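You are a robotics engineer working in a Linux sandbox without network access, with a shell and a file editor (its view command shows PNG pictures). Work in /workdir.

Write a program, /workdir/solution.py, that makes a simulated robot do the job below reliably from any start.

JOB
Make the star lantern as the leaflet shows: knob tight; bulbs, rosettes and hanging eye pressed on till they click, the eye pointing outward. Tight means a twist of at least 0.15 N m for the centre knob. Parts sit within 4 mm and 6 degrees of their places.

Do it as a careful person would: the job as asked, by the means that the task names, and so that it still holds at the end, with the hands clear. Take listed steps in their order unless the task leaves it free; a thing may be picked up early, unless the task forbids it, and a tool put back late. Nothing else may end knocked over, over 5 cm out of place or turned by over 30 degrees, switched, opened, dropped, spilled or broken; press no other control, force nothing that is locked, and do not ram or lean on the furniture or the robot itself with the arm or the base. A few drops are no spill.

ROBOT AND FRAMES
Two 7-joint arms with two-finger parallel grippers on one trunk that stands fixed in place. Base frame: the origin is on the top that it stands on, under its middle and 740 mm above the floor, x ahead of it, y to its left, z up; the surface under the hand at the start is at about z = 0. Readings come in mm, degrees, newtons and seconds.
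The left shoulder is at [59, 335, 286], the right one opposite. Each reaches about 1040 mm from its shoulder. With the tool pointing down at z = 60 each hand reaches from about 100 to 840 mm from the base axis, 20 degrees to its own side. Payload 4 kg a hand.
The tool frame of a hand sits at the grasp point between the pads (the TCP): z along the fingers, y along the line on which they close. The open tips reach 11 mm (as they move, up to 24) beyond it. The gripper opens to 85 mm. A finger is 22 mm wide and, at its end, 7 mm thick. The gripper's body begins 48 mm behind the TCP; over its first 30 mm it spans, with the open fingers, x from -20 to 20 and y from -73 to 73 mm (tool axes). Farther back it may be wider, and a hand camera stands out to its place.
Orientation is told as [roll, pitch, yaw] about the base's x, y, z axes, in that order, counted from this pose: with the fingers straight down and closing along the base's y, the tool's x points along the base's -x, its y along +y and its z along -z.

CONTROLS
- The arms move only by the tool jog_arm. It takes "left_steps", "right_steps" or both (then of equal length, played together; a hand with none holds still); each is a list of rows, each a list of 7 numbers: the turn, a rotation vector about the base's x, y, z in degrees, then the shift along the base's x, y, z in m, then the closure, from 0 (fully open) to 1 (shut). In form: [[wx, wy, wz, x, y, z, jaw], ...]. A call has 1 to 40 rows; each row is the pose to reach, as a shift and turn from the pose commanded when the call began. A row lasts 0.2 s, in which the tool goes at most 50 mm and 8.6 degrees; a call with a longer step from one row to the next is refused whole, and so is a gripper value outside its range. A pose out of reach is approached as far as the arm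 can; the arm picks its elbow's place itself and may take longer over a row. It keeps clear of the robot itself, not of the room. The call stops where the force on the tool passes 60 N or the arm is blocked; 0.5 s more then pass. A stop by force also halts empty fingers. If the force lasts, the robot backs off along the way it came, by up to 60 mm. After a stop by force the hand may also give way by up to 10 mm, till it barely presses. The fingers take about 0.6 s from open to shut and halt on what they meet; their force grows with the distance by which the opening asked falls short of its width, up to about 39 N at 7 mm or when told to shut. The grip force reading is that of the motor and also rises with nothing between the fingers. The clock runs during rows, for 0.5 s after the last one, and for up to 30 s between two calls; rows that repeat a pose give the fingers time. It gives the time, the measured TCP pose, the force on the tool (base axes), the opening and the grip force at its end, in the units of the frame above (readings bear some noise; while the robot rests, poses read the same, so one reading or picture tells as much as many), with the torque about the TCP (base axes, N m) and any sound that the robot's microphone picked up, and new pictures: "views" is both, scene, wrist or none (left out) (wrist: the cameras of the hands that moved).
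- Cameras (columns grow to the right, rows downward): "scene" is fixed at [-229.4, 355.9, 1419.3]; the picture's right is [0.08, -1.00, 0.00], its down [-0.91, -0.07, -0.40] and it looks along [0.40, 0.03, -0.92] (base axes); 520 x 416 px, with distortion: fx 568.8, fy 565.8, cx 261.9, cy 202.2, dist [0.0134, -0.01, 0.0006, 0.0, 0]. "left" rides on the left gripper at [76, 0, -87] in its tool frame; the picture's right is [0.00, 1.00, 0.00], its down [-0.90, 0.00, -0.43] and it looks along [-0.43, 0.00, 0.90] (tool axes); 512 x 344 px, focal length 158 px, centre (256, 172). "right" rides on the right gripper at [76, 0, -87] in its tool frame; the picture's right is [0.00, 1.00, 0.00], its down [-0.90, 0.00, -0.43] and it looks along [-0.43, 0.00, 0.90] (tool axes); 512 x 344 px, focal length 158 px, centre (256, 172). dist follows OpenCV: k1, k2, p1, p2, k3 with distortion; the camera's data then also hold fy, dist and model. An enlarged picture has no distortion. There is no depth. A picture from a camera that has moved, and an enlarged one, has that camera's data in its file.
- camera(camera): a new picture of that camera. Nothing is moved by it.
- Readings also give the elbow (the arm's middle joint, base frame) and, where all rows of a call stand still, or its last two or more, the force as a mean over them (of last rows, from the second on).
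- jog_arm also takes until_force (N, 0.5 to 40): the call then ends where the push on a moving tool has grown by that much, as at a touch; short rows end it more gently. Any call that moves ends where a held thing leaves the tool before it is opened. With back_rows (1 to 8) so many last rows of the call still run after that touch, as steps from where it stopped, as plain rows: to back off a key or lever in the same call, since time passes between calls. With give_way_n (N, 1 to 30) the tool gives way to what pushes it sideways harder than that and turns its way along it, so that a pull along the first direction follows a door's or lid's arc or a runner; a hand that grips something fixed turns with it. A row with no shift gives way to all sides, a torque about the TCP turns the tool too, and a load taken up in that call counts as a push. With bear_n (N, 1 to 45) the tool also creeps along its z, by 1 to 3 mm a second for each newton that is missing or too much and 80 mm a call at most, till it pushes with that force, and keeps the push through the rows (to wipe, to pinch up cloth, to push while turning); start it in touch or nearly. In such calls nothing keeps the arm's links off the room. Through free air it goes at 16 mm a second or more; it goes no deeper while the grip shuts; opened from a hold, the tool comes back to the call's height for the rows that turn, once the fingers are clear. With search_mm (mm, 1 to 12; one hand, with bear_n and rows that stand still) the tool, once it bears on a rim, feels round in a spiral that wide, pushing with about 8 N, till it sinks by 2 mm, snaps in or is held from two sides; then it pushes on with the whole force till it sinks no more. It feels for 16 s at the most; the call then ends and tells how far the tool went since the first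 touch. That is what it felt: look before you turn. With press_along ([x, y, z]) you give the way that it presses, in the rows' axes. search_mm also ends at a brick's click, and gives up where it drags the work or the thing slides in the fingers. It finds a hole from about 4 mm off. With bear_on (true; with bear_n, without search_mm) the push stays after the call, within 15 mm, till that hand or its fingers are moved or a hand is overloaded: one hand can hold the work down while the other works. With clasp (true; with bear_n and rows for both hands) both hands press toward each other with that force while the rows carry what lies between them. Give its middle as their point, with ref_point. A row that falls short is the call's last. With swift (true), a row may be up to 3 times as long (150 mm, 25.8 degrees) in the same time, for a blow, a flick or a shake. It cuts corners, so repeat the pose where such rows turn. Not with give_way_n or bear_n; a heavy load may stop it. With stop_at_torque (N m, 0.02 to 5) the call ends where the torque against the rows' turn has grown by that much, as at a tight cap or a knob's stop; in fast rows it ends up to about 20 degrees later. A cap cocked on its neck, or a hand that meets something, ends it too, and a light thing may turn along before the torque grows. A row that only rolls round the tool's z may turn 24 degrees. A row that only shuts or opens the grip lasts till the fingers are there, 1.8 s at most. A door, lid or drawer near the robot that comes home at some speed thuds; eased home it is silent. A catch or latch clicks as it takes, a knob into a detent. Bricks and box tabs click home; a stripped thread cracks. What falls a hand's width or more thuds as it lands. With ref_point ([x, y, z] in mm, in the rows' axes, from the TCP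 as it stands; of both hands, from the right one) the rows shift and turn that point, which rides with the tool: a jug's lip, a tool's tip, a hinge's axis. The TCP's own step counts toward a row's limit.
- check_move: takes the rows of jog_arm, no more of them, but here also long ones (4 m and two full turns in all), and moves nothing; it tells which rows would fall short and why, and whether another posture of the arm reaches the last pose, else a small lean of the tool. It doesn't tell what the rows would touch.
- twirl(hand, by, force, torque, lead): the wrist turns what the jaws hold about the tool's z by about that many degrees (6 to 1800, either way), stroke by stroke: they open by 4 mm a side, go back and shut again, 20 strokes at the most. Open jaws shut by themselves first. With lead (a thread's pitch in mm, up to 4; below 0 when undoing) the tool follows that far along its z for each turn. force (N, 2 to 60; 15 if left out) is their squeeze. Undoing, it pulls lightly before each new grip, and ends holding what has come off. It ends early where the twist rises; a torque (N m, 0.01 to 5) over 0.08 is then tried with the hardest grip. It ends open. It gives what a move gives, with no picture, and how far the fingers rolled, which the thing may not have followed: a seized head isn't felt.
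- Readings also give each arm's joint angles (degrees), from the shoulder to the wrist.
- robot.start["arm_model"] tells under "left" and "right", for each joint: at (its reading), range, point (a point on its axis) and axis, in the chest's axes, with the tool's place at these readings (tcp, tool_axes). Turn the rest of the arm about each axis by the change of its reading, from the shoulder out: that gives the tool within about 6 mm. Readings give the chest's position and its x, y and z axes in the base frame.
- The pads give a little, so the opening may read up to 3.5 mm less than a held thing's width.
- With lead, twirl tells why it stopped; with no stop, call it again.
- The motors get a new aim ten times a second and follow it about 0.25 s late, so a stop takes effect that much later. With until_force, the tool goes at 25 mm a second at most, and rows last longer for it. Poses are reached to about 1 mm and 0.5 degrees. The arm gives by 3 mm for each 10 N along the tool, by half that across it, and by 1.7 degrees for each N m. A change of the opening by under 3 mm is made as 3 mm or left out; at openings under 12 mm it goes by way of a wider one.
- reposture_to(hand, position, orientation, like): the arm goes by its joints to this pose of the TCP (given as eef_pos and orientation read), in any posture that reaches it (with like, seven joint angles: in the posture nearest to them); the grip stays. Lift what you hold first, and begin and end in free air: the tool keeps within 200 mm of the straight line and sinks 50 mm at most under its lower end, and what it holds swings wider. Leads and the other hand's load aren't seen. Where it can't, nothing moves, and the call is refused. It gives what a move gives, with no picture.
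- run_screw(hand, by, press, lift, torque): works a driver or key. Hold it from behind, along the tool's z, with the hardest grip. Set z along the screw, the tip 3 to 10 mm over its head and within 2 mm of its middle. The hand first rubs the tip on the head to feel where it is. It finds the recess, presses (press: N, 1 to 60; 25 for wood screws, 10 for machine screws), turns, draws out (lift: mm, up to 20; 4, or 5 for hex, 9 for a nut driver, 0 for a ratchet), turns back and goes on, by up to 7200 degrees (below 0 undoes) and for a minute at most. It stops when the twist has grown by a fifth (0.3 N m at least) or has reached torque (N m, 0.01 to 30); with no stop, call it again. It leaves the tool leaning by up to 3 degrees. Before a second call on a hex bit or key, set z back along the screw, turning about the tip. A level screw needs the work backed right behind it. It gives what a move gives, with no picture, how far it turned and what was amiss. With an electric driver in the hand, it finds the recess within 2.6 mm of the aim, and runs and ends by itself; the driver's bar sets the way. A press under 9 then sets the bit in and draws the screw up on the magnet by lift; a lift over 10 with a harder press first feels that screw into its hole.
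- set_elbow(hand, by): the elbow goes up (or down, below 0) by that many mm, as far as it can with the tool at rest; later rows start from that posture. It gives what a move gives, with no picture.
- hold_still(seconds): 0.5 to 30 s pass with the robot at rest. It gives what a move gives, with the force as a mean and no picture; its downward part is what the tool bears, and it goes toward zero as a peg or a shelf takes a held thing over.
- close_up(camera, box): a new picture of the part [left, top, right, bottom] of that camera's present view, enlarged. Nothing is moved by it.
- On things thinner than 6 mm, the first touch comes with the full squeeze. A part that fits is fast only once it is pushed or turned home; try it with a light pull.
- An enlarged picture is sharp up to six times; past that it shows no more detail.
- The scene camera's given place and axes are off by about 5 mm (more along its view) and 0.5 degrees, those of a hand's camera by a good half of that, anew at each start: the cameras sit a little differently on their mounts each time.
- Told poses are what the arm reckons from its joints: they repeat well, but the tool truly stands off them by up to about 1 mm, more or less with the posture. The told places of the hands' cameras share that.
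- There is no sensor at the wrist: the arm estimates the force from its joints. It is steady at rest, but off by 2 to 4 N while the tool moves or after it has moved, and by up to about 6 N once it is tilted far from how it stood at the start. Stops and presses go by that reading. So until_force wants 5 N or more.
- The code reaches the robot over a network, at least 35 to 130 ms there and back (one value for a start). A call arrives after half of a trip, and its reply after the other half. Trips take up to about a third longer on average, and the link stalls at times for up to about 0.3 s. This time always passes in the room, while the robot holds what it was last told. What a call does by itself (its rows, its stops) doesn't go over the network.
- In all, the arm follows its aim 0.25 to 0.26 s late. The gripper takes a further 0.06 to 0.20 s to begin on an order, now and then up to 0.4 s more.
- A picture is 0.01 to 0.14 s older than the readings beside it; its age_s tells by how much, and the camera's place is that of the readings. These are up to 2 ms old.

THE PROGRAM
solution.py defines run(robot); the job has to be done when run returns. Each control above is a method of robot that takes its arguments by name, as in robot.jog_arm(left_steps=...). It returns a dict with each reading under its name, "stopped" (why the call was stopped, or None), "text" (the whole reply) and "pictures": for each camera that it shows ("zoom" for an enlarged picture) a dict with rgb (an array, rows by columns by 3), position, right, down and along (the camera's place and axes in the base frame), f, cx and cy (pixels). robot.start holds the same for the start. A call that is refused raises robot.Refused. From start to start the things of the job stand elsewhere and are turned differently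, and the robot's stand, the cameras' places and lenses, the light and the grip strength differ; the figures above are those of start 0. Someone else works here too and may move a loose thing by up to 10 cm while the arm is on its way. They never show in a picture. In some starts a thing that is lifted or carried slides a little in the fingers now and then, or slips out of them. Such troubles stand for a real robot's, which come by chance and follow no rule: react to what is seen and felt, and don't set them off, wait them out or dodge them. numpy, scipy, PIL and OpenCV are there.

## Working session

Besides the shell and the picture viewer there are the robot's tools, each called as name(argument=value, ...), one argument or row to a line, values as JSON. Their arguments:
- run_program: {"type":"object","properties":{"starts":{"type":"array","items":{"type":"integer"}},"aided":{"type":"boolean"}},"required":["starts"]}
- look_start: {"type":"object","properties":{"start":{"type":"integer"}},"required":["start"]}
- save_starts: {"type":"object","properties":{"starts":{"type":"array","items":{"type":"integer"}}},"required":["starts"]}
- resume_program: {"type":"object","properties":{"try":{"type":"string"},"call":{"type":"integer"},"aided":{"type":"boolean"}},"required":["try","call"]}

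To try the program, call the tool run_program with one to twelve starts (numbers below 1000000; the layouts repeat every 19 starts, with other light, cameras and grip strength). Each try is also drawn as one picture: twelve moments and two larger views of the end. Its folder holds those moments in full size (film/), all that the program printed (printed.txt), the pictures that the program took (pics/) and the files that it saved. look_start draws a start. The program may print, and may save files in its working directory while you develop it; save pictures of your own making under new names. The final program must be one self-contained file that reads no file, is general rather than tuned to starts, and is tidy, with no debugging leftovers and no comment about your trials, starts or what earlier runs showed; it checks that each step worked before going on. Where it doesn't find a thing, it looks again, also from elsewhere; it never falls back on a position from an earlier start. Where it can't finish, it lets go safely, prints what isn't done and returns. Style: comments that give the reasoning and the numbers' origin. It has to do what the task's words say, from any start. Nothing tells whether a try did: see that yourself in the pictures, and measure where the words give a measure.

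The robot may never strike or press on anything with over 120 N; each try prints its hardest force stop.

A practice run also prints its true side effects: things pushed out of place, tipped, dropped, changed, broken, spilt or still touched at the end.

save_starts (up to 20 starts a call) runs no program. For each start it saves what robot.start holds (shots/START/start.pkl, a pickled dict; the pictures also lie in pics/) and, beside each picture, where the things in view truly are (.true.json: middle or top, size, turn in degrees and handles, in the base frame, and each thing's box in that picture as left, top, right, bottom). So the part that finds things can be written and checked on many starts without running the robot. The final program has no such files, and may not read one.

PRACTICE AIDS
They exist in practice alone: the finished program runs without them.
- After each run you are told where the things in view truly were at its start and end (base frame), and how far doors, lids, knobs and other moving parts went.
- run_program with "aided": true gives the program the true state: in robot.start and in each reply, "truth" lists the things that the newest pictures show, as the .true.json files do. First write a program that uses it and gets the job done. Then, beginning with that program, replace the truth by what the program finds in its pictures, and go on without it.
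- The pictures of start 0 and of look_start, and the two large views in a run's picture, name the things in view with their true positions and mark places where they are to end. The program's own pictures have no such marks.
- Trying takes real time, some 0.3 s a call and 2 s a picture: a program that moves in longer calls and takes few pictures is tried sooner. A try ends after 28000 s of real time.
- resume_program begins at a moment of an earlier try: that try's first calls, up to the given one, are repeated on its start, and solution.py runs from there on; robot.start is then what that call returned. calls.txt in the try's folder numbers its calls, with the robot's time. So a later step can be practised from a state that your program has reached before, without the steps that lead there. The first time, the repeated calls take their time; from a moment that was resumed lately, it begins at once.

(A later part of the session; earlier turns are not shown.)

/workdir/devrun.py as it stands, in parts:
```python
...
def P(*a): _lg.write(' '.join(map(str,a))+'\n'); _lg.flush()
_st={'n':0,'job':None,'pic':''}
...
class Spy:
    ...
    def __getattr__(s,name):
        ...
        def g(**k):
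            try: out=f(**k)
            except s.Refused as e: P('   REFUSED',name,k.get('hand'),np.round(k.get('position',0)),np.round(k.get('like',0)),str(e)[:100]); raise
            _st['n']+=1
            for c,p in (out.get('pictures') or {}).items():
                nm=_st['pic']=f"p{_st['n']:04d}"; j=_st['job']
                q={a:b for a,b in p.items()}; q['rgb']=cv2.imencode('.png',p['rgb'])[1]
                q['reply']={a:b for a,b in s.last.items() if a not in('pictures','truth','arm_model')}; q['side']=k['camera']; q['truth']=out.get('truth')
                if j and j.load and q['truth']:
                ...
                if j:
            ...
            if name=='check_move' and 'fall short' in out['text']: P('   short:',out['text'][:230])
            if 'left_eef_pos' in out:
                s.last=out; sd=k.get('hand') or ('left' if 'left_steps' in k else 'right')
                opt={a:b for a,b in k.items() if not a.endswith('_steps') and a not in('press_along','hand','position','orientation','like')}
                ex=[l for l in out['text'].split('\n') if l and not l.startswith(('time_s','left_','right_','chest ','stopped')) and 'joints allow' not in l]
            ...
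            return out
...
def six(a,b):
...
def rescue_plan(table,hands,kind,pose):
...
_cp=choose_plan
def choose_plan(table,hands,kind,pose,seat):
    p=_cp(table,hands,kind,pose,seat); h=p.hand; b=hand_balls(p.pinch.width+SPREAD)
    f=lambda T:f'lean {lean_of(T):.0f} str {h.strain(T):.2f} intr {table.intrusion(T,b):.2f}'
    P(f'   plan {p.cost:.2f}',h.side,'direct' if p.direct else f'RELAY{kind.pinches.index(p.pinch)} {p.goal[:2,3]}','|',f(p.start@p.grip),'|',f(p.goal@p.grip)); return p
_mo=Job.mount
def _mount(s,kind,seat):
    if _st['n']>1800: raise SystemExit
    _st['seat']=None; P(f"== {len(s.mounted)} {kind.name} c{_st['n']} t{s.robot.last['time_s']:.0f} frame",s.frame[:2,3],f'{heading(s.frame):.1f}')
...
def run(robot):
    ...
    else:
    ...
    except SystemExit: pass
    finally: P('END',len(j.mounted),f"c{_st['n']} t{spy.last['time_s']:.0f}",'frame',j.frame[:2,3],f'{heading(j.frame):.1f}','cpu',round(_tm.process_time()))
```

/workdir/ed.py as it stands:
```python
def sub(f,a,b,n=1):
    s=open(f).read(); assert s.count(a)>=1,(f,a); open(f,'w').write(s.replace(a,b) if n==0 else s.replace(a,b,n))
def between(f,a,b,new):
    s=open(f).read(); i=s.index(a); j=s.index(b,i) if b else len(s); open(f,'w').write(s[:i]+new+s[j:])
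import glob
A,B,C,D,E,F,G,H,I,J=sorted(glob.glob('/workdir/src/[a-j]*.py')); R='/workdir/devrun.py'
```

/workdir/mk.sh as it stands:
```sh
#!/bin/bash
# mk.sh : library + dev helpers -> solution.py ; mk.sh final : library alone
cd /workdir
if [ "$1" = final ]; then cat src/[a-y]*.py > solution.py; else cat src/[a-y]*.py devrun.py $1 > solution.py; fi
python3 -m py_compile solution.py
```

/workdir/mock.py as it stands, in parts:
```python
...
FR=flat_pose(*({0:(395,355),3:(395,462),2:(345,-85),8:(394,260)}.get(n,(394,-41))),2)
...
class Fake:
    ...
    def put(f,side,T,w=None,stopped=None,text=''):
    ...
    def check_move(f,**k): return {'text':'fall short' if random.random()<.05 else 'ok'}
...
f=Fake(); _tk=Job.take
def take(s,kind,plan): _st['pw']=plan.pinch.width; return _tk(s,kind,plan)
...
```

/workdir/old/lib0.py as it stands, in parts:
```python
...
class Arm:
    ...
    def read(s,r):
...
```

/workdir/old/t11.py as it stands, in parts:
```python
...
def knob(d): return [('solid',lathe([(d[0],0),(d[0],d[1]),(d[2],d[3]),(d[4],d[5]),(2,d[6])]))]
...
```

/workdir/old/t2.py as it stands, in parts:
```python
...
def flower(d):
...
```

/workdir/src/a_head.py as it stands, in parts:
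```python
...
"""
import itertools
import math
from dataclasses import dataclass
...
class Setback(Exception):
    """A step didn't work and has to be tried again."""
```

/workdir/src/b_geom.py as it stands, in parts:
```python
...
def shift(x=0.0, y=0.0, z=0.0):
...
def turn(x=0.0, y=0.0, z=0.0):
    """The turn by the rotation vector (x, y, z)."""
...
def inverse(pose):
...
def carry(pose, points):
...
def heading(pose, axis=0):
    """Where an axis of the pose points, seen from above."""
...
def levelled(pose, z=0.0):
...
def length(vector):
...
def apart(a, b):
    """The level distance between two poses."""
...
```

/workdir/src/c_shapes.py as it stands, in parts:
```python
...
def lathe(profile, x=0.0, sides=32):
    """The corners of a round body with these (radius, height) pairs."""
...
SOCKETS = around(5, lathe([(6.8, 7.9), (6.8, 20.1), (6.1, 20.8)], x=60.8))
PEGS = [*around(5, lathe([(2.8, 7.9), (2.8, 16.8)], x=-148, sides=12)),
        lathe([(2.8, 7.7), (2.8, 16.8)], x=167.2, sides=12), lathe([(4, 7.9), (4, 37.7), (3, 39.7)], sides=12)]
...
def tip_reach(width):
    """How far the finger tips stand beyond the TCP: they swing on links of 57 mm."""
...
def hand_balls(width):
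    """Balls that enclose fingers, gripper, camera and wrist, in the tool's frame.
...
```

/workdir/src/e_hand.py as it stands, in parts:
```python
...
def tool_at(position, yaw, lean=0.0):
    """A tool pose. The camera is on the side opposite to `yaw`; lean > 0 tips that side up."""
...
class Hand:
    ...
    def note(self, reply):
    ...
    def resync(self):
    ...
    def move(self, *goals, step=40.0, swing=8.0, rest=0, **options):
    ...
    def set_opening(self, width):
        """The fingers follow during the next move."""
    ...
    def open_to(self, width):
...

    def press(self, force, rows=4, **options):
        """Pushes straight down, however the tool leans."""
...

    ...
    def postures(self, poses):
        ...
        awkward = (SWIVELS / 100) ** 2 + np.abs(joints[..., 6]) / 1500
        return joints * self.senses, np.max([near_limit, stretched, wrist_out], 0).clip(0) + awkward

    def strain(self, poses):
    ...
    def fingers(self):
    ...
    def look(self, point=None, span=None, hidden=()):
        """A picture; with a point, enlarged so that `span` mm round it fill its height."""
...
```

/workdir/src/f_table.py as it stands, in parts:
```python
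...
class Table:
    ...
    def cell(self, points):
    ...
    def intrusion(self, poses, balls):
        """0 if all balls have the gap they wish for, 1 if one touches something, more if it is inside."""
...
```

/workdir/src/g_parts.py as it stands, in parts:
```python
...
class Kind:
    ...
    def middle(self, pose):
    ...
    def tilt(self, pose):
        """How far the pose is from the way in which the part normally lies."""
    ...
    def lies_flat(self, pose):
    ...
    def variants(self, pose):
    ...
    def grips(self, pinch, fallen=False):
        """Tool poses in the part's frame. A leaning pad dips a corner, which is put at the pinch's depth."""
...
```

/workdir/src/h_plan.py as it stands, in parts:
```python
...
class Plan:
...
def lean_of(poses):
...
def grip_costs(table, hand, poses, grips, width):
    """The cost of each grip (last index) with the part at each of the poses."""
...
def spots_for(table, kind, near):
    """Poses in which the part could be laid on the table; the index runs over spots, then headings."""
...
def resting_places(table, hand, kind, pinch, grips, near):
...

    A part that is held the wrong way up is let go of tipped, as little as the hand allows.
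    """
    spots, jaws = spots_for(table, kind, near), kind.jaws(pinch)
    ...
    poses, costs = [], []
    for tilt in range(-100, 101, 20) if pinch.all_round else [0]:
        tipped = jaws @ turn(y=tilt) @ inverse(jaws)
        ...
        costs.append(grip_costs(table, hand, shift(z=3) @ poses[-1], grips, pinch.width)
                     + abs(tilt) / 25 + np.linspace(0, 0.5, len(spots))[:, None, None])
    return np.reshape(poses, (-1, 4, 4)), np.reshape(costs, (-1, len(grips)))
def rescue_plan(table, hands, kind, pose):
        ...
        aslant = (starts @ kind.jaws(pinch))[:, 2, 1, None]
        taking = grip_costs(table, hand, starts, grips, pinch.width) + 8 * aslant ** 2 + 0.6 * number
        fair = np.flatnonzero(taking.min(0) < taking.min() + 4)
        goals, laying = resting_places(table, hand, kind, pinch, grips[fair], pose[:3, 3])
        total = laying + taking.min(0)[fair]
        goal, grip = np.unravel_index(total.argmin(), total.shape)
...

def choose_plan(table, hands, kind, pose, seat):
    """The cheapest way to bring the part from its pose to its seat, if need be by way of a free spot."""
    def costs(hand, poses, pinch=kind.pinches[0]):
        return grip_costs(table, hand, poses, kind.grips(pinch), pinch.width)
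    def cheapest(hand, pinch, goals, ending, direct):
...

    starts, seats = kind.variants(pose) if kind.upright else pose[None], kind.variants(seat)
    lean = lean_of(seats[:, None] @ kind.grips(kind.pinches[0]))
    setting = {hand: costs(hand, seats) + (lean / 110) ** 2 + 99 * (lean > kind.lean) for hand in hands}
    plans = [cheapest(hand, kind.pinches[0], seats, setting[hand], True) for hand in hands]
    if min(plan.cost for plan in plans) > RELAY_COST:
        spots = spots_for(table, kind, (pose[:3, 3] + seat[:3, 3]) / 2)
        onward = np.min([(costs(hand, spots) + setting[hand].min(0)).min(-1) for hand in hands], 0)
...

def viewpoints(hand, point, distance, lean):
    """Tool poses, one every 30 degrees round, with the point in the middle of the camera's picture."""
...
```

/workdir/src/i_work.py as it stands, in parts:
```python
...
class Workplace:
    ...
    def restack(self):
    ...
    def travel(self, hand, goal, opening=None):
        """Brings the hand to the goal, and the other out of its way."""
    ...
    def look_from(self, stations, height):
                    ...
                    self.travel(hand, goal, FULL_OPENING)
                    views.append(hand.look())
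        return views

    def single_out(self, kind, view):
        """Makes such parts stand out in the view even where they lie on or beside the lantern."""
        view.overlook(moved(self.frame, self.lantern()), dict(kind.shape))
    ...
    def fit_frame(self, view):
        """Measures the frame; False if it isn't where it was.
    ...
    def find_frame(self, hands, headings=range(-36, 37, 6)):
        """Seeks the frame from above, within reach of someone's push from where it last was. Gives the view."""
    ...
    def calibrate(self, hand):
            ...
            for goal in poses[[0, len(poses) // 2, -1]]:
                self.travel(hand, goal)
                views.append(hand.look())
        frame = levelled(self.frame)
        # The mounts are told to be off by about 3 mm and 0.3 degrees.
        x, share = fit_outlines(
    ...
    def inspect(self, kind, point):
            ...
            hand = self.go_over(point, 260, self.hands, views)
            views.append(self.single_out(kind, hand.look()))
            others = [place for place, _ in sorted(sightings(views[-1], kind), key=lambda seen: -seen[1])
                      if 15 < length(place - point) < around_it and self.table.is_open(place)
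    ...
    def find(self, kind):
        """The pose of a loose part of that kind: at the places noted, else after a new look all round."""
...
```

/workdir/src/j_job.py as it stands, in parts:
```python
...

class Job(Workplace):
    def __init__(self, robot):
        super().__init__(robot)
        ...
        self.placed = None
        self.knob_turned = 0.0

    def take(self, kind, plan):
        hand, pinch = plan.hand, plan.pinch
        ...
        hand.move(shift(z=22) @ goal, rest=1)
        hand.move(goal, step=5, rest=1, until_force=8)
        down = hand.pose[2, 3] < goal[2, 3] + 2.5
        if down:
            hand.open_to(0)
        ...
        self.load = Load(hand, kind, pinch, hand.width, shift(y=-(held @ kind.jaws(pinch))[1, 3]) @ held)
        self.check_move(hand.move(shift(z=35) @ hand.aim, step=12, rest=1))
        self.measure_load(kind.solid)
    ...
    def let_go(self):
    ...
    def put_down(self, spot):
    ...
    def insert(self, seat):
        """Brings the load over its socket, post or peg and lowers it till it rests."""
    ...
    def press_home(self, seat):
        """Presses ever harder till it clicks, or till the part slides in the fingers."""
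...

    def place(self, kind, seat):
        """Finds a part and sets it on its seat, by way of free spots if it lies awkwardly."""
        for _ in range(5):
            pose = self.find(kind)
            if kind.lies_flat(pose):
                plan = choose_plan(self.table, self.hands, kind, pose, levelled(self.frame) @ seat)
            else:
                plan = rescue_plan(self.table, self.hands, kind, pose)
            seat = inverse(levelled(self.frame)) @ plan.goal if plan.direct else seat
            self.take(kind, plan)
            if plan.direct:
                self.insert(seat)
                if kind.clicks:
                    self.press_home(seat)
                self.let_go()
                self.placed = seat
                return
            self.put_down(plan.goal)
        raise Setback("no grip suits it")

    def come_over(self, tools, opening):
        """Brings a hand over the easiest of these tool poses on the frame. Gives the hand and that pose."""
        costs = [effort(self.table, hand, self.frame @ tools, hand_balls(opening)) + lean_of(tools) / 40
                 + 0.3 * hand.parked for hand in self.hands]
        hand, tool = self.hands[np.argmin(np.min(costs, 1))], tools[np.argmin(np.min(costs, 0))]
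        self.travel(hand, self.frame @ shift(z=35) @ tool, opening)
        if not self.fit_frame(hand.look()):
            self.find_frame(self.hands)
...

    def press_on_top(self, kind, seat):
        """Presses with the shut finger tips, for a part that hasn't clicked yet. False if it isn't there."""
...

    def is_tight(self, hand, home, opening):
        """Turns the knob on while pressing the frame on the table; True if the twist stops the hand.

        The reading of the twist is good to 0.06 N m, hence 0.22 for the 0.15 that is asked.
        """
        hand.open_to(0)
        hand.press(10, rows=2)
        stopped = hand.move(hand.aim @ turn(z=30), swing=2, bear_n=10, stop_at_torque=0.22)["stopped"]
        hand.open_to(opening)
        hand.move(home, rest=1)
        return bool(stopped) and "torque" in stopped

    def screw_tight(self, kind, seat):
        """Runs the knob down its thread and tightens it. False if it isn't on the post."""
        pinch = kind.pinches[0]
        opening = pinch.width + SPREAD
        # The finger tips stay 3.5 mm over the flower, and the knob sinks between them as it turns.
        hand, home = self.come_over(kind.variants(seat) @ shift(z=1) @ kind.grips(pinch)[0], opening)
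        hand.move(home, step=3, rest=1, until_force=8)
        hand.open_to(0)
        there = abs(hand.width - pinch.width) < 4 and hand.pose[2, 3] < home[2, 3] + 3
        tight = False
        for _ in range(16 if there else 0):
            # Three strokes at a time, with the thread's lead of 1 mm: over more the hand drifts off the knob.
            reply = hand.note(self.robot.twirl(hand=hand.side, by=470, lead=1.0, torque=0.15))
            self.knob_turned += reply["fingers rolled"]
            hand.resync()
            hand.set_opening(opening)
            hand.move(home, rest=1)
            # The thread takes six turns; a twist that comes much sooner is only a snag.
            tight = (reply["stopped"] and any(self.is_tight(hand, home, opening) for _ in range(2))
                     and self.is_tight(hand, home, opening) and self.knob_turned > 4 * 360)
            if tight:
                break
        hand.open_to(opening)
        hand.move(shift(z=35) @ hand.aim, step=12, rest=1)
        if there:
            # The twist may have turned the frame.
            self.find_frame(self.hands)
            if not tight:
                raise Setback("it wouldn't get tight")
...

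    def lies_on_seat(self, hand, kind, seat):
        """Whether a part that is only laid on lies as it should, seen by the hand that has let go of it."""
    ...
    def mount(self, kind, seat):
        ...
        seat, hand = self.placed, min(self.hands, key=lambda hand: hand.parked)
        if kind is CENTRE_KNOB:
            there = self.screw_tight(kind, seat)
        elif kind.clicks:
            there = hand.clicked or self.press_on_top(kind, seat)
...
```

```bash
cd /workdir && python3 - <<'E'
from ed import *
# ---- planning
sub(H,'''    A part that is held the wrong way up is let go of tipped, as little as the hand allows.
    """''','''    A part that is held the wrong way up is let go of tipped, as little as the hand allows; from
    up to 45 degrees it falls back on its base.
    """''')
sub(H,"for tilt in range(-100, 101, 20) if pinch.all_round else [0]:","for tilt in range(-180, 180, 20) if pinch.all_round else [0]:")
sub(H,"+ abs(tilt) / 25 + np.linspace","+ abs(tilt) / 50 + 2.8 * (abs(tilt) > 45) + np.linspace")
sub(H,"        taking = grip_costs(table, hand, starts, grips, pinch.width) + 8 * aslant ** 2 + 0.6 * number\n",
"""        taking = grip_costs(table, hand, starts, grips, pinch.width) + 8 * aslant ** 2 + 0.6 * number
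        # Getting it out comes first; on a free spot there is room to turn it over.
        taking += 6 * table.intrusion(starts[:, None] @ grips, hand_balls(pinch.width + SPREAD)) ** 2
""")
sub(H,'''def choose_plan(table, hands, kind, pose, seat):
    """The cheapest way to bring the part from its pose to its seat, if need be by way of a free spot."""
''','''def rim_in_sight(hand, tools, frame):
    """The share of the frame's rim that is in the camera's picture, and beside the gripper there."""
    cameras = tools @ hand.camera
    rim = carry(frame, lathe([(148, 8)]))
    x, y, z = np.moveaxis((rim - cameras[..., None, :3, 3]) @ cameras[..., :3, :3], -1, 0)
    return ((np.abs(x) < 1.6 * z) & (y > -z) & (y < 0.45 * np.abs(x))).mean(-1)


def choose_plan(table, hands, kind, pose, frame, seat):
    """The cheapest way to bring the part from its pose to its seat, if need be by way of a free spot."""
''')
between(H,"    starts, seats = kind.variants(pose) if","    plans = [cheapest(hand, kind.pinches[0]",'''    starts, seats = kind.variants(pose) if kind.upright else pose[None], kind.variants(frame @ seat)
    tools = seats[:, None] @ kind.grips(kind.pinches[0])
    lean = lean_of(tools)
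    # From over the seat the camera has to see a fifth of the rim, to measure the frame.
    setting = {hand: costs(hand, seats) + (lean / 110) ** 2 + 99 * (lean > kind.lean)
               + 6 * np.maximum(1 - rim_in_sight(hand, shift(z=30) @ tools, frame) / 0.2, 0) for hand in hands}
''')
sub(H,"spots = spots_for(table, kind, (pose[:3, 3] + seat[:3, 3]) / 2)","spots = spots_for(table, kind, (pose[:3, 3] + seats[0, :3, 3]) / 2)")
sub(H,'''def viewpoints(hand''','''def freeing_slide(table, frame, kind, pose, slid):
    """The slide of the frame that leaves most room round a part that lies against it; or None.

    `slid` is the sum of the earlier slides: the frame stays within 45 mm of its place.
    """
    corners = carry(pose, kind.corners)
    foot = corners[corners[:, 2] < corners[:, 2].min() + 3].mean(0)
    if foot[2] > 7 or length(foot[:2] - frame[:2, 3]) > 170 + kind.size / 2:
        return None
    slides = lathe([(0, 0), (12, 0), (20, 0), (28, 0)], sides=24)
    rims = carry(frame, lathe([(158, 0)], sides=72)) + slides[:, None]
    room = table.distances[0][table.cell(foot - slides)] - 100 * (~table.bare[table.cell(rims)]).mean(1)
    room -= 0.2 * np.linalg.norm(slides, axis=1) + 99 * (np.linalg.norm(slid + slides, axis=1) > 45)
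    return slides[room.argmax()] if room.max() > room[0] + 4 else None


def viewpoints(hand''')
# ---- workplace
sub(A,"import itertools\n","import contextlib\nimport itertools\n")
sub(I,'''                self.travel(hand, goal)
                views.append(hand.look())
        frame = levelled(self.frame)
''','''                with contextlib.suppress(Setback):
                    self.travel(hand, goal)
                    views.append(hand.look())
        if len(views) < 4:
            raise Setback("the arm couldn't reach")
        frame = levelled(self.frame)
''')
sub(I,'''            views.append(self.single_out(kind, hand.look()))
            others =''','''            views.append(hand.look())
            if length(point[:2] - self.frame[:2, 3]) < 220:
                self.fit_frame(views[-1])
            self.single_out(kind, views[-1])
            others =''')
# ---- hand
sub(E,'''    def press(self, force''','''    def descend(self, goal, step):
        """False if something is in the way. A jolt can pass for a touch, so the first stop doesn't count."""
        for _ in range(2):
            self.move(goal, step=step, rest=1, until_force=8)
            if self.pose[2, 3] < goal[2, 3] + 2.5:
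                return True
        return False

    def rise(self):
        return self.move(shift(z=35) @ self.aim, step=12, rest=1)

    def twirl(self, angle):
        """Screws on what is between the fingers, with its lead of 1 mm. Gives the angle that they rolled."""
        reply = self.note(self.robot.twirl(hand=self.side, by=angle, lead=1.0))
        self.resync()
        return reply["fingers rolled"]

    def press(self, force''')
# ---- job
sub(J,'''        hand.move(goal, step=5, rest=1, until_force=8)
        down = hand.pose[2, 3] < goal[2, 3] + 2.5
''','''        down = hand.descend(goal, 5)
''')
sub(J,"self.check_move(hand.move(shift(z=35) @ hand.aim, step=12, rest=1))","self.check_move(hand.rise())")
sub(J,"hand.move(shift(z=35) @ hand.aim, step=12, rest=1)","hand.rise()",0)
sub(J,'''class Job(Workplace):
''','''# The knob sinks by 1 mm a turn, and meets the flower after six.
THREAD = 6 * 360


class Job(Workplace):
''')
sub(J,"        self.knob_turned = 0.0\n","        self.knob_turned = 0.0\n        self.slid = np.zeros(3)\n")
between(J,"    def place(self, kind, seat):","    def come_over(",'''    def place(self, kind, seat):
        """Finds a part and sets it on its seat, by way of free spots if it lies awkwardly."""
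        for _ in range(8):
            pose = self.find(kind)
            if kind.lies_flat(pose):
                plan = choose_plan(self.table, self.hands, kind, pose, levelled(self.frame), seat)
            else:
                plan = rescue_plan(self.table, self.hands, kind, pose)
            seat = inverse(levelled(self.frame)) @ plan.goal if plan.direct else seat
            if self.make_room(kind, plan):
                continue
            self.take(kind, plan)
            if plan.direct:
                self.insert(seat)
                if kind.clicks:
                    self.press_home(seat)
                if kind is CENTRE_KNOB and not self.load.slipped:
                    # It only perches on the post till the thread has taken.
                    plan.hand.press(5, rows=2)
                    self.knob_turned = plan.hand.twirl(240)
                self.let_go()
                self.placed = seat
                return
            self.put_down(plan.goal)
        raise Setback("no grip suits it")

''')
sub(J,'''    def press_on_top(self''','''    def grip_centre(self, width):
        """Shuts a hand on the post or the knob. Gives the hand, its pose, and whether it holds such a thing."""
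        # The finger tips stay 3.5 mm over the flower, and the knob sinks between them as it turns.
        hand, tool = self.come_over(np.array([tool_at((0, 0, 33.5 + tip_reach(width)), yaw)
                                              for yaw in range(0, 360, 15)]), width + SPREAD)
        down = hand.descend(tool, 3)
        if down:
            hand.open_to(0)
        return hand, tool, down and abs(hand.width - width) < 4

    def make_room(self, kind, plan):
        """Slides the frame away from a part that lies too close to it for the fingers. True if it did."""
        tight = self.table.intrusion(plan.start @ plan.grip, hand_balls(plan.pinch.width + SPREAD)) > 0.6
        slide = freeing_slide(self.table, self.frame, kind, plan.start, self.slid)
        if slide is None or not (tight or any(hand.shunned for hand in self.hands)):
            return False
        width = CENTRE_KNOB.pinches[0].width if CENTRE_KNOB in dict(self.mounted) else POST_WIDTH
        hand, tool, holds = self.grip_centre(width)
        if holds:
            hand.move(shift(*slide) @ tool, step=4, rest=1, until_force=15)
            self.frame = shift(*(hand.pose - tool)[:2, 3]) @ self.frame
        self.slid += slide
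        hand.open_to(width + SPREAD)
        hand.rise()
        self.find_frame(self.hands)
        for hand in self.hands:
            hand.shunned.clear()
        return True

    def press_on_top(self''')
sub(C,'''PEGS = [''','''POST_WIDTH = 8.0
PEGS = [''')
between(J,"    def is_tight(self","    def lies_on_seat(",'''    def is_tight(self, hand, home, opening):
        """Turns the knob on while pressing the frame on the table; True if the twist stops the hand.

        The reading of the twist is good to 0.06 N m, hence 0.22 for the 0.15 that is asked.
        """
        hand.open_to(0)
        hand.press(10, rows=2)
        stopped = hand.move(hand.aim @ turn(z=40), swing=2, bear_n=10, stop_at_torque=0.22)["stopped"]
        self.knob_turned += abs(heading(inverse(home) @ hand.pose))
        hand.open_to(opening)
        hand.move(home, rest=1)
        return bool(stopped) and "torque" in stopped

    def screw_tight(self, kind):
        """Runs the knob down its thread and tightens it. False if it isn't on the post."""
        opening = kind.pinches[0].width + SPREAD
        hand, home, there = self.grip_centre(kind.pinches[0].width)
        tight = False
        for _ in range(24 if there else 0):
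            # Twirling doesn't hold the frame down, so it ends short of the flower. It goes three
            # strokes at a time: over more the hand drifts off the knob.
            angle = min(470, THREAD - 90 - self.knob_turned)
            if angle > 30:
                self.knob_turned += hand.twirl(angle)
                stopped = hand.reply["stopped"]
                hand.set_opening(opening)
                hand.move(home, rest=1)
                if not stopped:
                    continue
            # A twist that comes much too soon, or only once, is a snag.
            tight = all(self.is_tight(hand, home, opening) for _ in range(2)) and self.knob_turned > 0.7 * THREAD
            if tight:
                break
        hand.open_to(opening)
        hand.rise()
        if there:
            # The twist may have turned the frame.
            self.find_frame(self.hands)
            if not tight:
                raise Setback("it wouldn't get tight")
        return there

''')
sub(J,"there = self.screw_tight(kind, seat)","there = self.screw_tight(kind)")
# ---- dev
sub(R,"def choose_plan(table,hands,kind,pose,seat):\n    p=_cp(table,hands,kind,pose,seat)","def choose_plan(table,hands,kind,pose,frame,seat):\n    p=_cp(table,hands,kind,pose,frame,seat)")
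sub(R,"_mo=Job.mount","""_fs=freeing_slide
def freeing_slide(table,frame,kind,pose,slid):
    s=_fs(table,frame,kind,pose,slid)
    if s is not None: P('   slide?',s,'part',carry(inverse(frame),kind.middle(pose)))
    return s
_gc=Job.grip_centre
def _grip_centre(s,w):
    o=_gc(s,w); P('   CENTRE',w,o[0].side,o[2],o[0].width); return o
Job.grip_centre=_grip_centre
_mo=Job.mount""")
E
./mk.sh && cat mock.py | head -150; grep -n "twirl" runs/019/start10/log.txt | head
```

```text
# offline flat-colour simulator: python3 mock.py LAYOUT first_step [step:pose ...]
import sys,os,glob,types,pickle,json
os.makedirs('/workdir/mk',exist_ok=True); os.chdir('/workdir/mk'); [os.remove(f) for f in glob.glob('*')]
exec(open('/workdir/solution.py').read())
n=int(sys.argv[1]); s=pickle.load(open(f'/workdir/shots/{n}/start.pkl','rb'))
COL=dict(red=(200,50,50),yellow=(230,200,40),green=(50,160,70),white=(220,220,215),pink=(230,120,160),gold=(200,160,50),blue=(60,90,200),wood=(190,150,100))
import random; random.seed(n)
FR=flat_pose(*({0:(395,355),3:(395,462),2:(345,-85),8:(394,260)}.get(n,(394,-41))),2)
def scatter():
    out=[]
    for k,_ in STEPS:
        while True:
            x,y=random.uniform(150,600),FR[1,3]+(random.uniform(250,750) if k.gilt else -random.uniform(200,600))
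            if all(length(np.array([x,y])-o.middle(p)[:2])>(k.size+o.size)/2+5 for o,p in out) and min(length(np.array([x-59,y-c])) for c in(335,-335))>230: break
        out.append([k,flat_pose(x,y,random.uniform(0,360))@k.lying])
    return out
def settle(k,p,z=0): return shift(z=z-carry(p,k.corners)[:,2].min())@p
class Fake:
    Refused=type('Refused',(Exception,),{})
    def __init__(f):
        f.start=s; f.r={k:v for k,v in s.items() if k not in('pictures','arm_model')}; f.r['stopped']=None; f.H={k:Hand(f,k) for k in('left','right')}
        f.parts=scatter(); f.held=None; f.turned=0; f.drops={int(a.split(':')[0]):a.split(':')[1] for a in sys.argv[3:]}
    def put(f,side,T,w=None,stopped=None,text=''):
        f.r=dict(f.r,stopped=stopped,text=text); h=f.H[side]; f.r['time_s']+=1
        f.r[side+'_eef_pos']=T[:3,3]; f.r[side+'_orientation']=Rotation.from_matrix(T[:3,:3]@DOWN[:3,:3]).as_euler('xyz',degrees=True)
        q,st=h.postures(T); f.r[side+'_joint angles']=q[st.argmin()]
        if w is not None: f.r[side+'_gripper_width']=w
        h.note(f.r)
        if f.held and f.held[0]==side: f.held[1][1]=T@f.held[2]
        return f.r
    def check_move(f,**k): return {'text':'fall short' if random.random()<.05 else 'ok'}
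    def reposture_to(f,hand,position,orientation,like):
        p=shift(*position); p[:3,:3]=Rotation.from_euler('xyz',orientation,degrees=True).as_matrix()@DOWN[:3,:3]; return f.put(hand,p)
    def twirl(f,hand,by,**k):
        f.turned+=by; return dict(f.put(hand,f.H[hand].pose@turn(z=100),36,'twist' if f.turned>2200 else None),**{'fingers rolled':by})
    def jog_arm(f,**k):
        side='left' if 'left_steps' in k else 'right'; rows=k[side+'_steps']; h=f.H[side]; T=h.pose; j=_st['job']; last=T; assert len(rows)<=40
        for r in rows:
            N=turn(*r[:3])@T; N[:3,3]=T[:3,3]+np.array(r[3:6])*1000
            assert length(N[:3,3]-last[:3,3])<50 and length(rotation_vector(N@inverse(last)))<8.6; last=N
        w=85*(1-r[6]); stop=None; text=''
        if f.held and w>1:
            p=f.held[1]; f.held=None
            if apart(p[1],FR)>200: P('   MOCK released tilt',round(p[0].tilt(p[1])),'low',carry(p[1],p[0].corners)[:,2].min().round(1)); p[1]=flat_pose(*p[0].middle(p[1])[:2],heading(p[1],0 if p[0].upright else 2))@p[0].lying if p[0].tilt(p[1])<65 or not p[0].upright else settle(p[0],flat_pose(*p[1][:2,3],heading(p[1],1)-90)@turn(y=90))
        elif f.held:
            w=h.width; p=f.held[1]; d=f.drops.get(len(j.mounted))
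            if d and len(rows)>6 and not k.get('until_force'):
                del f.drops[len(j.mounted)]; f.held=None; x,y,z,tilt,roll=map(float,d.split(',')); w=0; stop='the held thing left the tool'
                p[1]=settle(p[0],FR@flat_pose(x,y,50)@turn(y=tilt)@turn(z=roll),z); P('   MOCK dropped',p[0].middle(p[1]),'tilt',p[0].tilt(p[1]),'head',round(heading(p[1]))); N=at_height(shift(*p[1][:3,3]-N[:3,3])@N,100)
            elif k.get('until_force') and _st.get('seat') is not None and apart(p[1],FR)<200:
                off=inverse(FR@_st['seat'])@N@f.held[2]; N=shift(z=p[0].rest-off[2,3])@N; stop='touch'; P('   MOCK inserted',off[:2,3],rotation_vector(off))
            if k.get('bear_n',0)>15 and len(j.mounted)%2: text='heard: snap'
        elif w<1 and h.width>1 and len(rows)==1:
            tip=carry(N,[0,0,15]); p=min(f.parts,key=lambda p:length(p[0].middle(p[1])-tip)); y=[carry(inverse(N)@p[1],b) for b in bodies_of(p[0].shape)]
            w=_st['pw']
            if j.placed is None: f.held=(side,p,inverse(N)@p[1]); P('   MOCK took',p[0].name,carry(inverse(N),p[0].middle(p[1])))
        elif w<1 and h.width>1 and 'bear_n' in k: w=h.width
        elif k.get('until_force')==6: N=shift(z=6)@N; stop='touch'
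        if k.get('bear_n',0)==28: text='heard: snap'
        if k.get('stop_at_torque'): stop='the torque grew'
        return f.put(side,N,w,stop,text)
    def shot(f,side,box=None):
        h=f.H[side]; E=h.pose@h.camera; L=h.lens; z=1 if box is None else 512/(box[2]-box[0]); o=(0,0) if box is None else box[:2]
        p=dict(rgb=np.zeros((344,512,3),np.uint8),position=E[:3,3],right=E[:3,0],down=E[:3,1],along=E[:3,2],f=L['f']*z,cx=(L['cx']-o[0])*z,cy=(L['cy']-o[1])*z)
        v=View(p,np.eye(4),np.ones(3)); im=np.full((344,512,3),60,np.uint8); v.paint(im,block(-90,800,-950,950,-1,0),tuple(TABLE_TINT*120))
        for c,b in moved(FR,FRAME): v.paint(im,b,COL[c])
        for k,T in sorted(f.parts,key=lambda q:q[0].middle(q[1])[2]):
            for c,b in sorted(moved(T,k.shape),key=lambda q:-length(q[1].mean(0)-E[:3,3])): v.paint(im,b,COL[c])
        for b in h.fingers(): v.paint(im,b,(30,30,30))
        p['rgb']=np.clip(im/h.gains,0,255).astype(np.uint8); return p
    def camera(f,camera): return {'pictures':{camera:f.shot(camera)}}
    def close_up(f,camera,box): return {'pictures':{'zoom':f.shot(camera,box)}}
f=Fake(); _tk=Job.take
def take(s,kind,plan): _st['pw']=plan.pinch.width; return _tk(s,kind,plan)
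Job.take=take
_pr=Job.prepare
def prepare(j):
    _pr(j)
    for i in range(int(sys.argv[2])):
        k,seat=STEPS[i]; f.parts[i][1]=FR@seat; j.mounted.append((k,seat)); j.loose[k]=[a.middle(T) for a,T in f.parts[i+1:] if a is k]
    j.restack()
Job.prepare=prepare
run(f)grep: runs/019/start10/log.txt: No such file or directory
```

```bash
cd /workdir && python3 - <<'E'
from ed import *
sub(J,'''                if kind is CENTRE_KNOB and not self.load.slipped:
                    # It only perches on the post till the thread has taken.
                    plan.hand.press(5, rows=2)
                    self.knob_turned = plan.hand.twirl(240)
''','''                if kind is CENTRE_KNOB:
                    self.start_thread()
''')
sub(J,'''    def place(self, kind, seat):''','''    def start_thread(self):
        """The knob only perches on the post till the thread has taken, so it is turned before it is let go."""
        self.knob_turned = 0.0
        if not self.load.slipped:
            self.load.hand.press(5, rows=2)
            self.knob_turned = self.load.hand.twirl(240)

    def place(self, kind, seat):''')
sub(R,"if _st['n']>1800: raise SystemExit","if _st['n']>_st.get('cap',1800): raise SystemExit")
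sub(R,"            if 'left_eef_pos' in out:\n","            if 'left_eef_pos' in out:\n                _st['elb']=min(_st.get('elb',999),out['left_elbow'][2],out['right_elbow'][2])\n")
sub(R,"'cpu',round(_tm.process_time()))","'cpu',round(_tm.process_time()),'elbow',_st.get('elb'))")
E
cat > drop.py <<'E'

# ---- dev only: fault injection ----
import random as _rn
_st['cap']=2000
_tk0=Job.take
def _take(s,kind,plan):
    _st['drop']=None; _tk0(s,kind,plan); i=len(s.mounted)
    if 'rng' not in _st: _st['rng']=_rn.Random(int(abs(s.frame[0,3]*1e4)))
    g=_st['rng']; again=_st.get('dropped')==i
    p=0.1 if again else PD.get(kind.name,PD['point'])
    if plan.direct and g.random()<p:
        _st['drop']=(carry(plan.goal,[0,0,kind.mouth+20]),g.uniform(3,30) if g.random()<.4 else g.uniform(30,200))
PD=dict(point=.25,bulb=.35,flower=.7,knob=.8,rosette=.3,eye=.7)
Job.take=_take
_pl0=Hand.play
def _play(h,poses,**o):
    j=_st['job']; d=_st.get('drop')
    if d and j.load and j.load.hand is h and not o:
        for i,p in enumerate(poses):
            if length((p@j.load.held)[:3,3]-d[0])<d[1]:
                _st['drop']=None; _st['dropped']=len(j.mounted)
                if i: _pl0(h,poses[:i])
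                h.set_opening(h.width+9); _pl0(h,[p,p]); P('   DROP',j.load.kind.name,carry(inverse(j.frame),j.load.kind.middle(j.load.pose)))
                h.jaw=1.0; r=_pl0(h,[h.aim]*3); h.resync(); return dict(r,stopped='left the tool')
    return _pl0(h,poses,**o)
Hand.play=_play
class _Over(Exception): pass
_fd0=Job.find
def _find(s,kind):
    if _st['n']-_st['n0']>330: raise _Over
    return _fd0(s,kind)
Job.find=_find
_ps0=Job.persist
def _persist(s,what,step,*a):
    _st['n0']=_st['n']
    try: ok=_ps0(s,what,step,*a)
    except _Over: ok=False
    if len(a)==2:
        if _st.get('dropped')==len(s.mounted)-ok or not ok: P('   RESULT',what,'ok' if ok else 'GAVEUP',_st['n']-_st['n0'])
        if not ok:
            s.mounted.append(a); s.placed=None; s.restack()
            for h in s.hands: h.shunned.clear()
        return True
    return ok
Job.persist=_persist
E
python3 - <<'E'
s=open('/workdir/mock.py').read()
s=s.replace("            w=_st['pw']\n            if j.placed is None:","            w=_st['pw']\n            if _st.get('centre'): w=_st['centre']; f.slide=N\n            elif j.placed is None:")
s=s.replace("        w=85*(1-r[6]); stop=None; text=''\n","        w=85*(1-r[6]); stop=None; text=''\n        if k.get('until_force')==15:\n            D=shift(*(N-T)[:2,3]); P('   MOCK slide',D[:2,3]); FR[:]=D@FR; w=h.width\n            for p in f.parts:\n                if p[1][2,3]>5 and apart(p[1],FR)<200 and p[0].tilt(p[1])<3+90*(not p[0].upright) and carry(p[1],p[0].corners)[:,2].min()>5: p[1]=D@p[1]\n            return f.put(side,N,w)\n")
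s=s.replace("Job.take=take\n","Job.take=take\n_g0=Job.grip_centre\ndef gc(s,w):\n    _st['centre']=w; o=_g0(s,w); _st['centre']=0; return o\nJob.grip_centre=gc\n")
open('/workdir/mock.py','w').write(s)
E
./mk.sh && time python3 mock.py 1 9 9:125,35,0,90,0 11:100,-300,0,0,0 17:95,-70,0,180,0; grep -E "==|SAY|plan|MOCK|slide|CENTRE|END|ANYWAY" mk/log.txt | cut -c1-190
```

```text
Traceback (most recent call last):
  File "<string>", line 1957, in run
  File "<string>", line 1832, in run
  File "<string>", line 1821, in build
  File "<string>", line 1808, in persist
  File "/workdir/mock.py", line 88, in prepare
    _pr(j)
    ~~~^^^
  File "<string>", line 1815, in prepare
  File "<string>", line 1369, in first_survey
  File "<string>", line 629, in move
  File "<string>", line 608, in play
  File "<string>", line 1847, in g
  File "/workdir/mock.py", line 67, in jog_arm
    return f.put(side,N,w,stop,text)
           ~~~~~^^^^^^^^^^^^^^^^^^^^
  File "/workdir/mock.py", line 26, in put
    q,st=h.postures(T); f.r[side+'_joint angles']=q[st.argmin()]
         ~~~~~~~~~~^^^
  File "<string>", line 709, in postures
ValueError: setting an array element with a sequence. The requested array has an inhomogeneous shape after 1 dimensions. The detected shape was (3,) + inhomogeneous part.

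During handling of the above exception, another exception occurred:

Traceback (most recent call last):
  File "/workdir/mock.py", line 93, in <module>
    run(f)
    ~~~^^^
  File "<string>", line 1959, in run
TypeError: 'NoneType' object is not subscriptable

real	0m1.308s
user	0m0.918s
sys	0m0.266s
```

```bash
cd /workdir && python3 - <<'E'
from ed import *
sub(E,"np.max([near_limit, stretched, wrist_out], 0).clip(0) + awkward","np.maximum(np.maximum(near_limit, stretched), wrist_out).clip(0) + awkward")
E
./mk.sh && time python3 mock.py 1 9 9:125,35,0,90,0 11:100,-300,0,0,0 17:95,-70,0,180,0; grep -E "==|SAY|plan|MOCK|slide|CENTRE|END|ANYWAY" mk/log.txt | cut -c1-190
```

```text
== 9 bulb c100 t55 frame [394.  -40.9] 2.0
   plan 2.47 right RELAY0 [ 465. -240.] | lean 0 str 0.04 intr 0.21 | lean 0 str 0.01 intr 0.00
   MOCK took bulb [ 8.2  0.1 17.4]
   MOCK released tilt 0 low -3.0
   plan 0.81 left direct | lean 55 str 0.09 intr 0.00 | lean 35 str 0.02 intr 0.00
   MOCK took bulb [-0.4  0.1 27.3]
   MOCK inserted [0.7 0.2] [-0.1  0.2  0.2]
== 10 flower c158 t95 frame [393.5 -41.1] 2.1
   plan 0.12 right direct | lean 20 str 0.00 intr 0.00 | lean 20 str 0.01 intr 0.00
   MOCK took flower [ 3.2  0.1 24.4]
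   MOCK inserted [0.3 0. ] [   0.    0. -108.]
== 11 knob c188 t113 frame [393.8 -41. ] 2.0
   plan 1.50 right RELAY0 [ 380. -240.] | lean 20 str 0.01 intr 0.00 | lean 20 str 0.00 intr 0.00
   MOCK took knob [ 0.7  0.1 20.2]
   MOCK dropped [ 504.4 -337.3    9.5] tilt 0.0 head 52
   SAY c206 knob: it slipped in the fingers
== 11 knob c207 t125 frame [393.8 -41. ] 2.0
   p0221 ANYWAY 1.00 [ 504.6 -337.4    9.5] [ 504.8 -337.6   10. ] tilt 1 head 1 low 0.2
   plan 0.01 right direct | lean 0 str 0.00 intr 0.00 | lean 0 str 0.00 intr 0.00
   MOCK took knob [-0.3  0.1 16.9]
   MOCK inserted [-0.3 -0.1] [-0.   0.  45.9]
   CENTRE 26.9 right True 26.9
== 12 rosette c274 t175 frame [394.3 -41.1] 2.0
   plan 0.01 right direct | lean 0 str 0.00 intr 0.00 | lean 0 str 0.01 intr 0.00
   MOCK took rosette [-0.3  0.1 14.1]
   MOCK inserted [ 0.4 -0. ] [  -0.1    0.2 -101.3]
== 13 rosette c313 t203 frame [394.6 -40.7] 2.1
   plan 0.15 left direct | lean 20 str 0.01 intr 0.00 | lean 20 str 0.02 intr 0.00
   MOCK took rosette [ 0.8  0.1 17.9]
   MOCK inserted [-0.7 -0. ] [ 0.1  0.  67. ]
== 14 rosette c344 t224 frame [394.9 -41.3] 1.7
   plan 0.01 right direct | lean 0 str 0.00 intr 0.00 | lean 0 str 0.00 intr 0.00
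   MOCK took rosette [-0.3  0.1 14.1]
   MOCK inserted [0.1 0.3] [  0.3  -0.1 112.5]
== 15 rosette c388 t256 frame [393.7 -40.4] 2.1
   plan 0.11 right direct | lean 20 str 0.00 intr 0.00 | lean 20 str 0.00 intr 0.00
   MOCK took rosette [-1.3  0.1 18.1]
   MOCK inserted [-0.6 -0.4] [   0.1    0.1 -168.7]
== 16 rosette c415 t274 frame [393.5 -41.3] 2.1
   plan 0.35 right direct | lean 35 str 0.00 intr 0.00 | lean 35 str 0.00 intr 0.00
   MOCK took rosette [ 2.1  0.1 18.5]
   MOCK inserted [ 0.8 -0.3] [   0.    -0.  -168.2]
== 17 eye c457 t304 frame [393.6 -41.1] 2.0
   plan 0.97 right direct | lean 20 str 0.34 intr 0.00 | lean 20 str 0.03 intr 0.00
   MOCK took eye [14.4  0.1 17.9]
   MOCK dropped [ 483.9 -117.2    7.1] tilt 180.0 head -128
   SAY c479 eye: it slipped in the fingers
== 17 eye c480 t319 frame [393.6 -41.1] 2.0
   p0496 ANYWAY 0.88 [ 483.8 -117.2   15.1] [ 484.3 -116.9    7.8] tilt 179 head -128 low 0.7
   plan 7.09 left RESCUE1 [552.3 117.4] tilt 120 | lean 1 str 0.01 intr 0.23 | lean 60 str 0.10 intr 0.00
   slide? [ 17.3 -10.    0. ] part [ 86.9 -78.5   7.7]
   CENTRE 26.9 right True 26.9
   MOCK slide [ 17.3 -10. ]
   p0525 ANYWAY 0.96 [ 484.4 -116.6   13.4] [ 484.2 -116.8    7.7] tilt 180 head -128 low 0.6
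   plan 50.07 right RESCUE1 [ 568.  -204.4] tilt 80 | lean 45 str 0.02 intr 2.17 | lean 55 str 0.10 intr 0.00
   MOCK took eye [ 2.2  0.6 20. ]
   MOCK released tilt 80 low -2.9
   p0556 ANYWAY 0.70 [ 575.1 -199.4   32.2] [ 576.  -203.2   26.8] tilt 90 head 56 low 5.6
   plan 0.86 right RESCUE0 [ 580.  -214.9] tilt 20 | lean 15 str 0.01 intr 0.00 | lean 55 str 0.10 intr 0.00
   MOCK took eye [ 0.6 -0.3 41.1]
   MOCK released tilt 19 low -9.3
   p0587 ANYWAY 1.00 [ 579.7 -198.     6.7] [ 579.7 -197.9    7.3] tilt 1 head 90 low -0.0
   plan 0.26 right direct | lean 0 str 0.07 intr 0.00 | lean 0 str 0.13 intr 0.00
   MOCK took eye [-15.5   0.1  19.4]
   MOCK inserted [1.1 0.1] [ 0.  -0.3  0.2]
END 18 c612 t403 frame [411.9 -51.1] 2.0 cpu 59 elbow 611.9
real	0m59.108s
user	0m58.232s
sys	0m0.635s
```

```bash
cd /workdir && cat > dbg.py <<'E'

_rp2=rescue_plan
def rescue_plan(table,hands,kind,pose):
    for h in hands:
        for pi in kind.pinches:
            g=kind.grips(pi,fallen=True); T=pose@g; b=hand_balls(pi.width+SPREAD); i=table.intrusion(T,b); k=i.argmin()
            P('   DBG',h.side,pi.width,'min intr',i.min().round(2),'lean',lean_of(T[k]).round(),'str',h.strain(T[k]).round(2),len(h.shunned), 'tipz',carry(T[k],[0,0,tip_reach(pi.width)]))
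    im=np.minimum(table.distances[0]*4,255).astype(np.uint8); cv2.imwrite(f"d{_st['n']}.png",cv2.resize(im[130:380,350:600],None,fx=3,fy=3))
    return _rp2(table,hands,kind,pose)
E
./mk.sh dbg.py && time python3 mock.py 1 17 17:95,-70,0,180,0; grep -E "==|SAY|plan|MOCK|slide|CENTRE|END|ANYWAY|DBG" mk/log.txt | cut -c1-190; ls mk/d*.png
```

```text
== 17 eye c100 t55 frame [394.  -40.9] 2.0
   plan 0.98 right direct | lean 20 str 0.34 intr 0.00 | lean 20 str 0.03 intr 0.00
   MOCK took eye [14.4  0.1 17.9]
   MOCK dropped [ 483.9 -117.2    7.1] tilt 180.0 head -128
   SAY c122 eye: it slipped in the fingers
== 17 eye c123 t70 frame [394.  -40.9] 2.0
   p0139 ANYWAY 0.88 [ 483.8 -117.2   15.1] [ 484.3 -116.9    7.8] tilt 179 head -128 low 0.6
   DBG left 18.1 min intr 3.0 lean 16.0 str 0.04 0 tipz [ 494.3 -104.     2.7]
   DBG left 42.4 min intr 0.23 lean 1.0 str 0.26 0 tipz [ 484.4 -116.8    5.9]
   DBG right 18.1 min intr 3.0 lean 16.0 str 0.1 1 tipz [ 494.3 -104.     2.7]
   DBG right 42.4 min intr 0.23 lean 1.0 str 0.08 1 tipz [ 484.4 -116.8    5.9]
   plan 7.09 right RESCUE1 [ 571.6 -169.4] tilt 120 | lean 1 str 0.04 intr 0.23 | lean 60 str 0.13 intr 0.00
   slide? [ 17.3 -10.    0. ] part [ 86.8 -78.6   7.7]
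   CENTRE 26.9 right True 26.9
   MOCK slide [ 17.3 -10. ]
   p0168 ANYWAY 0.96 [ 484.4 -116.6   13.4] [ 484.2 -116.8    7.7] tilt 179 head -128 low 0.6
   DBG left 18.1 min intr 2.27 lean 15.0 str 0.04 0 tipz [ 494.3 -104.     2.5]
   DBG left 42.4 min intr 2.17 lean 45.0 str 3.45 0 tipz [ 481.8 -114.8    7.1]
   DBG right 18.1 min intr 2.27 lean 15.0 str 0.1 0 tipz [ 494.3 -104.     2.5]
   DBG right 42.4 min intr 2.17 lean 45.0 str 0.02 0 tipz [ 481.8 -114.8    7.1]
   plan 50.07 right RESCUE1 [ 568.  -204.4] tilt 80 | lean 45 str 0.02 intr 2.17 | lean 55 str 0.10 intr 0.00
   MOCK took eye [ 2.2  0.6 20. ]
   MOCK released tilt 80 low -2.9
   p0199 ANYWAY 0.69 [ 575.1 -199.4   32.2] [ 575.9 -203.1   26.7] tilt 90 head -154 low 5.5
   DBG left 18.1 min intr 0.0 lean 30.0 str 3.91 0 tipz [ 574.6 -203.1   37.9]
   DBG left 42.4 min intr 5.3 lean 90.0 str 2.05 0 tipz [ 577.2 -200.9   26.8]
   DBG right 18.1 min intr 0.0 lean 30.0 str 0.38 0 tipz [ 574.6 -203.1   37.9]
   DBG right 42.4 min intr 5.3 lean 90.0 str 1.41 0 tipz [ 577.2 -200.9   26.8]
   plan 0.86 right RESCUE0 [ 580.  -214.9] tilt 20 | lean 15 str 0.01 intr 0.00 | lean 55 str 0.10 intr 0.00
   MOCK took eye [ 0.6  0.4 41. ]
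   MOCK released tilt 19 low -9.2
   p0229 ANYWAY 1.00 [ 580.5 -197.9    7.1] [ 580.5 -197.9    7.3] tilt 1 head 90 low -0.0
   plan 0.30 right direct | lean 20 str 0.04 intr 0.00 | lean 20 str 0.10 intr 0.00
   MOCK took eye [-14.3   0.1  28.3]
   MOCK inserted [1.2 0. ] [ 0.1 -0.1 -0.3]
END 18 c256 t155 frame [412.  -51.1] 2.0 cpu 37 elbow 611.9
mk/d139.png
mk/d168.png
mk/d199.png
real	0m37.648s
user	0m36.701s
sys	0m0.670s
```

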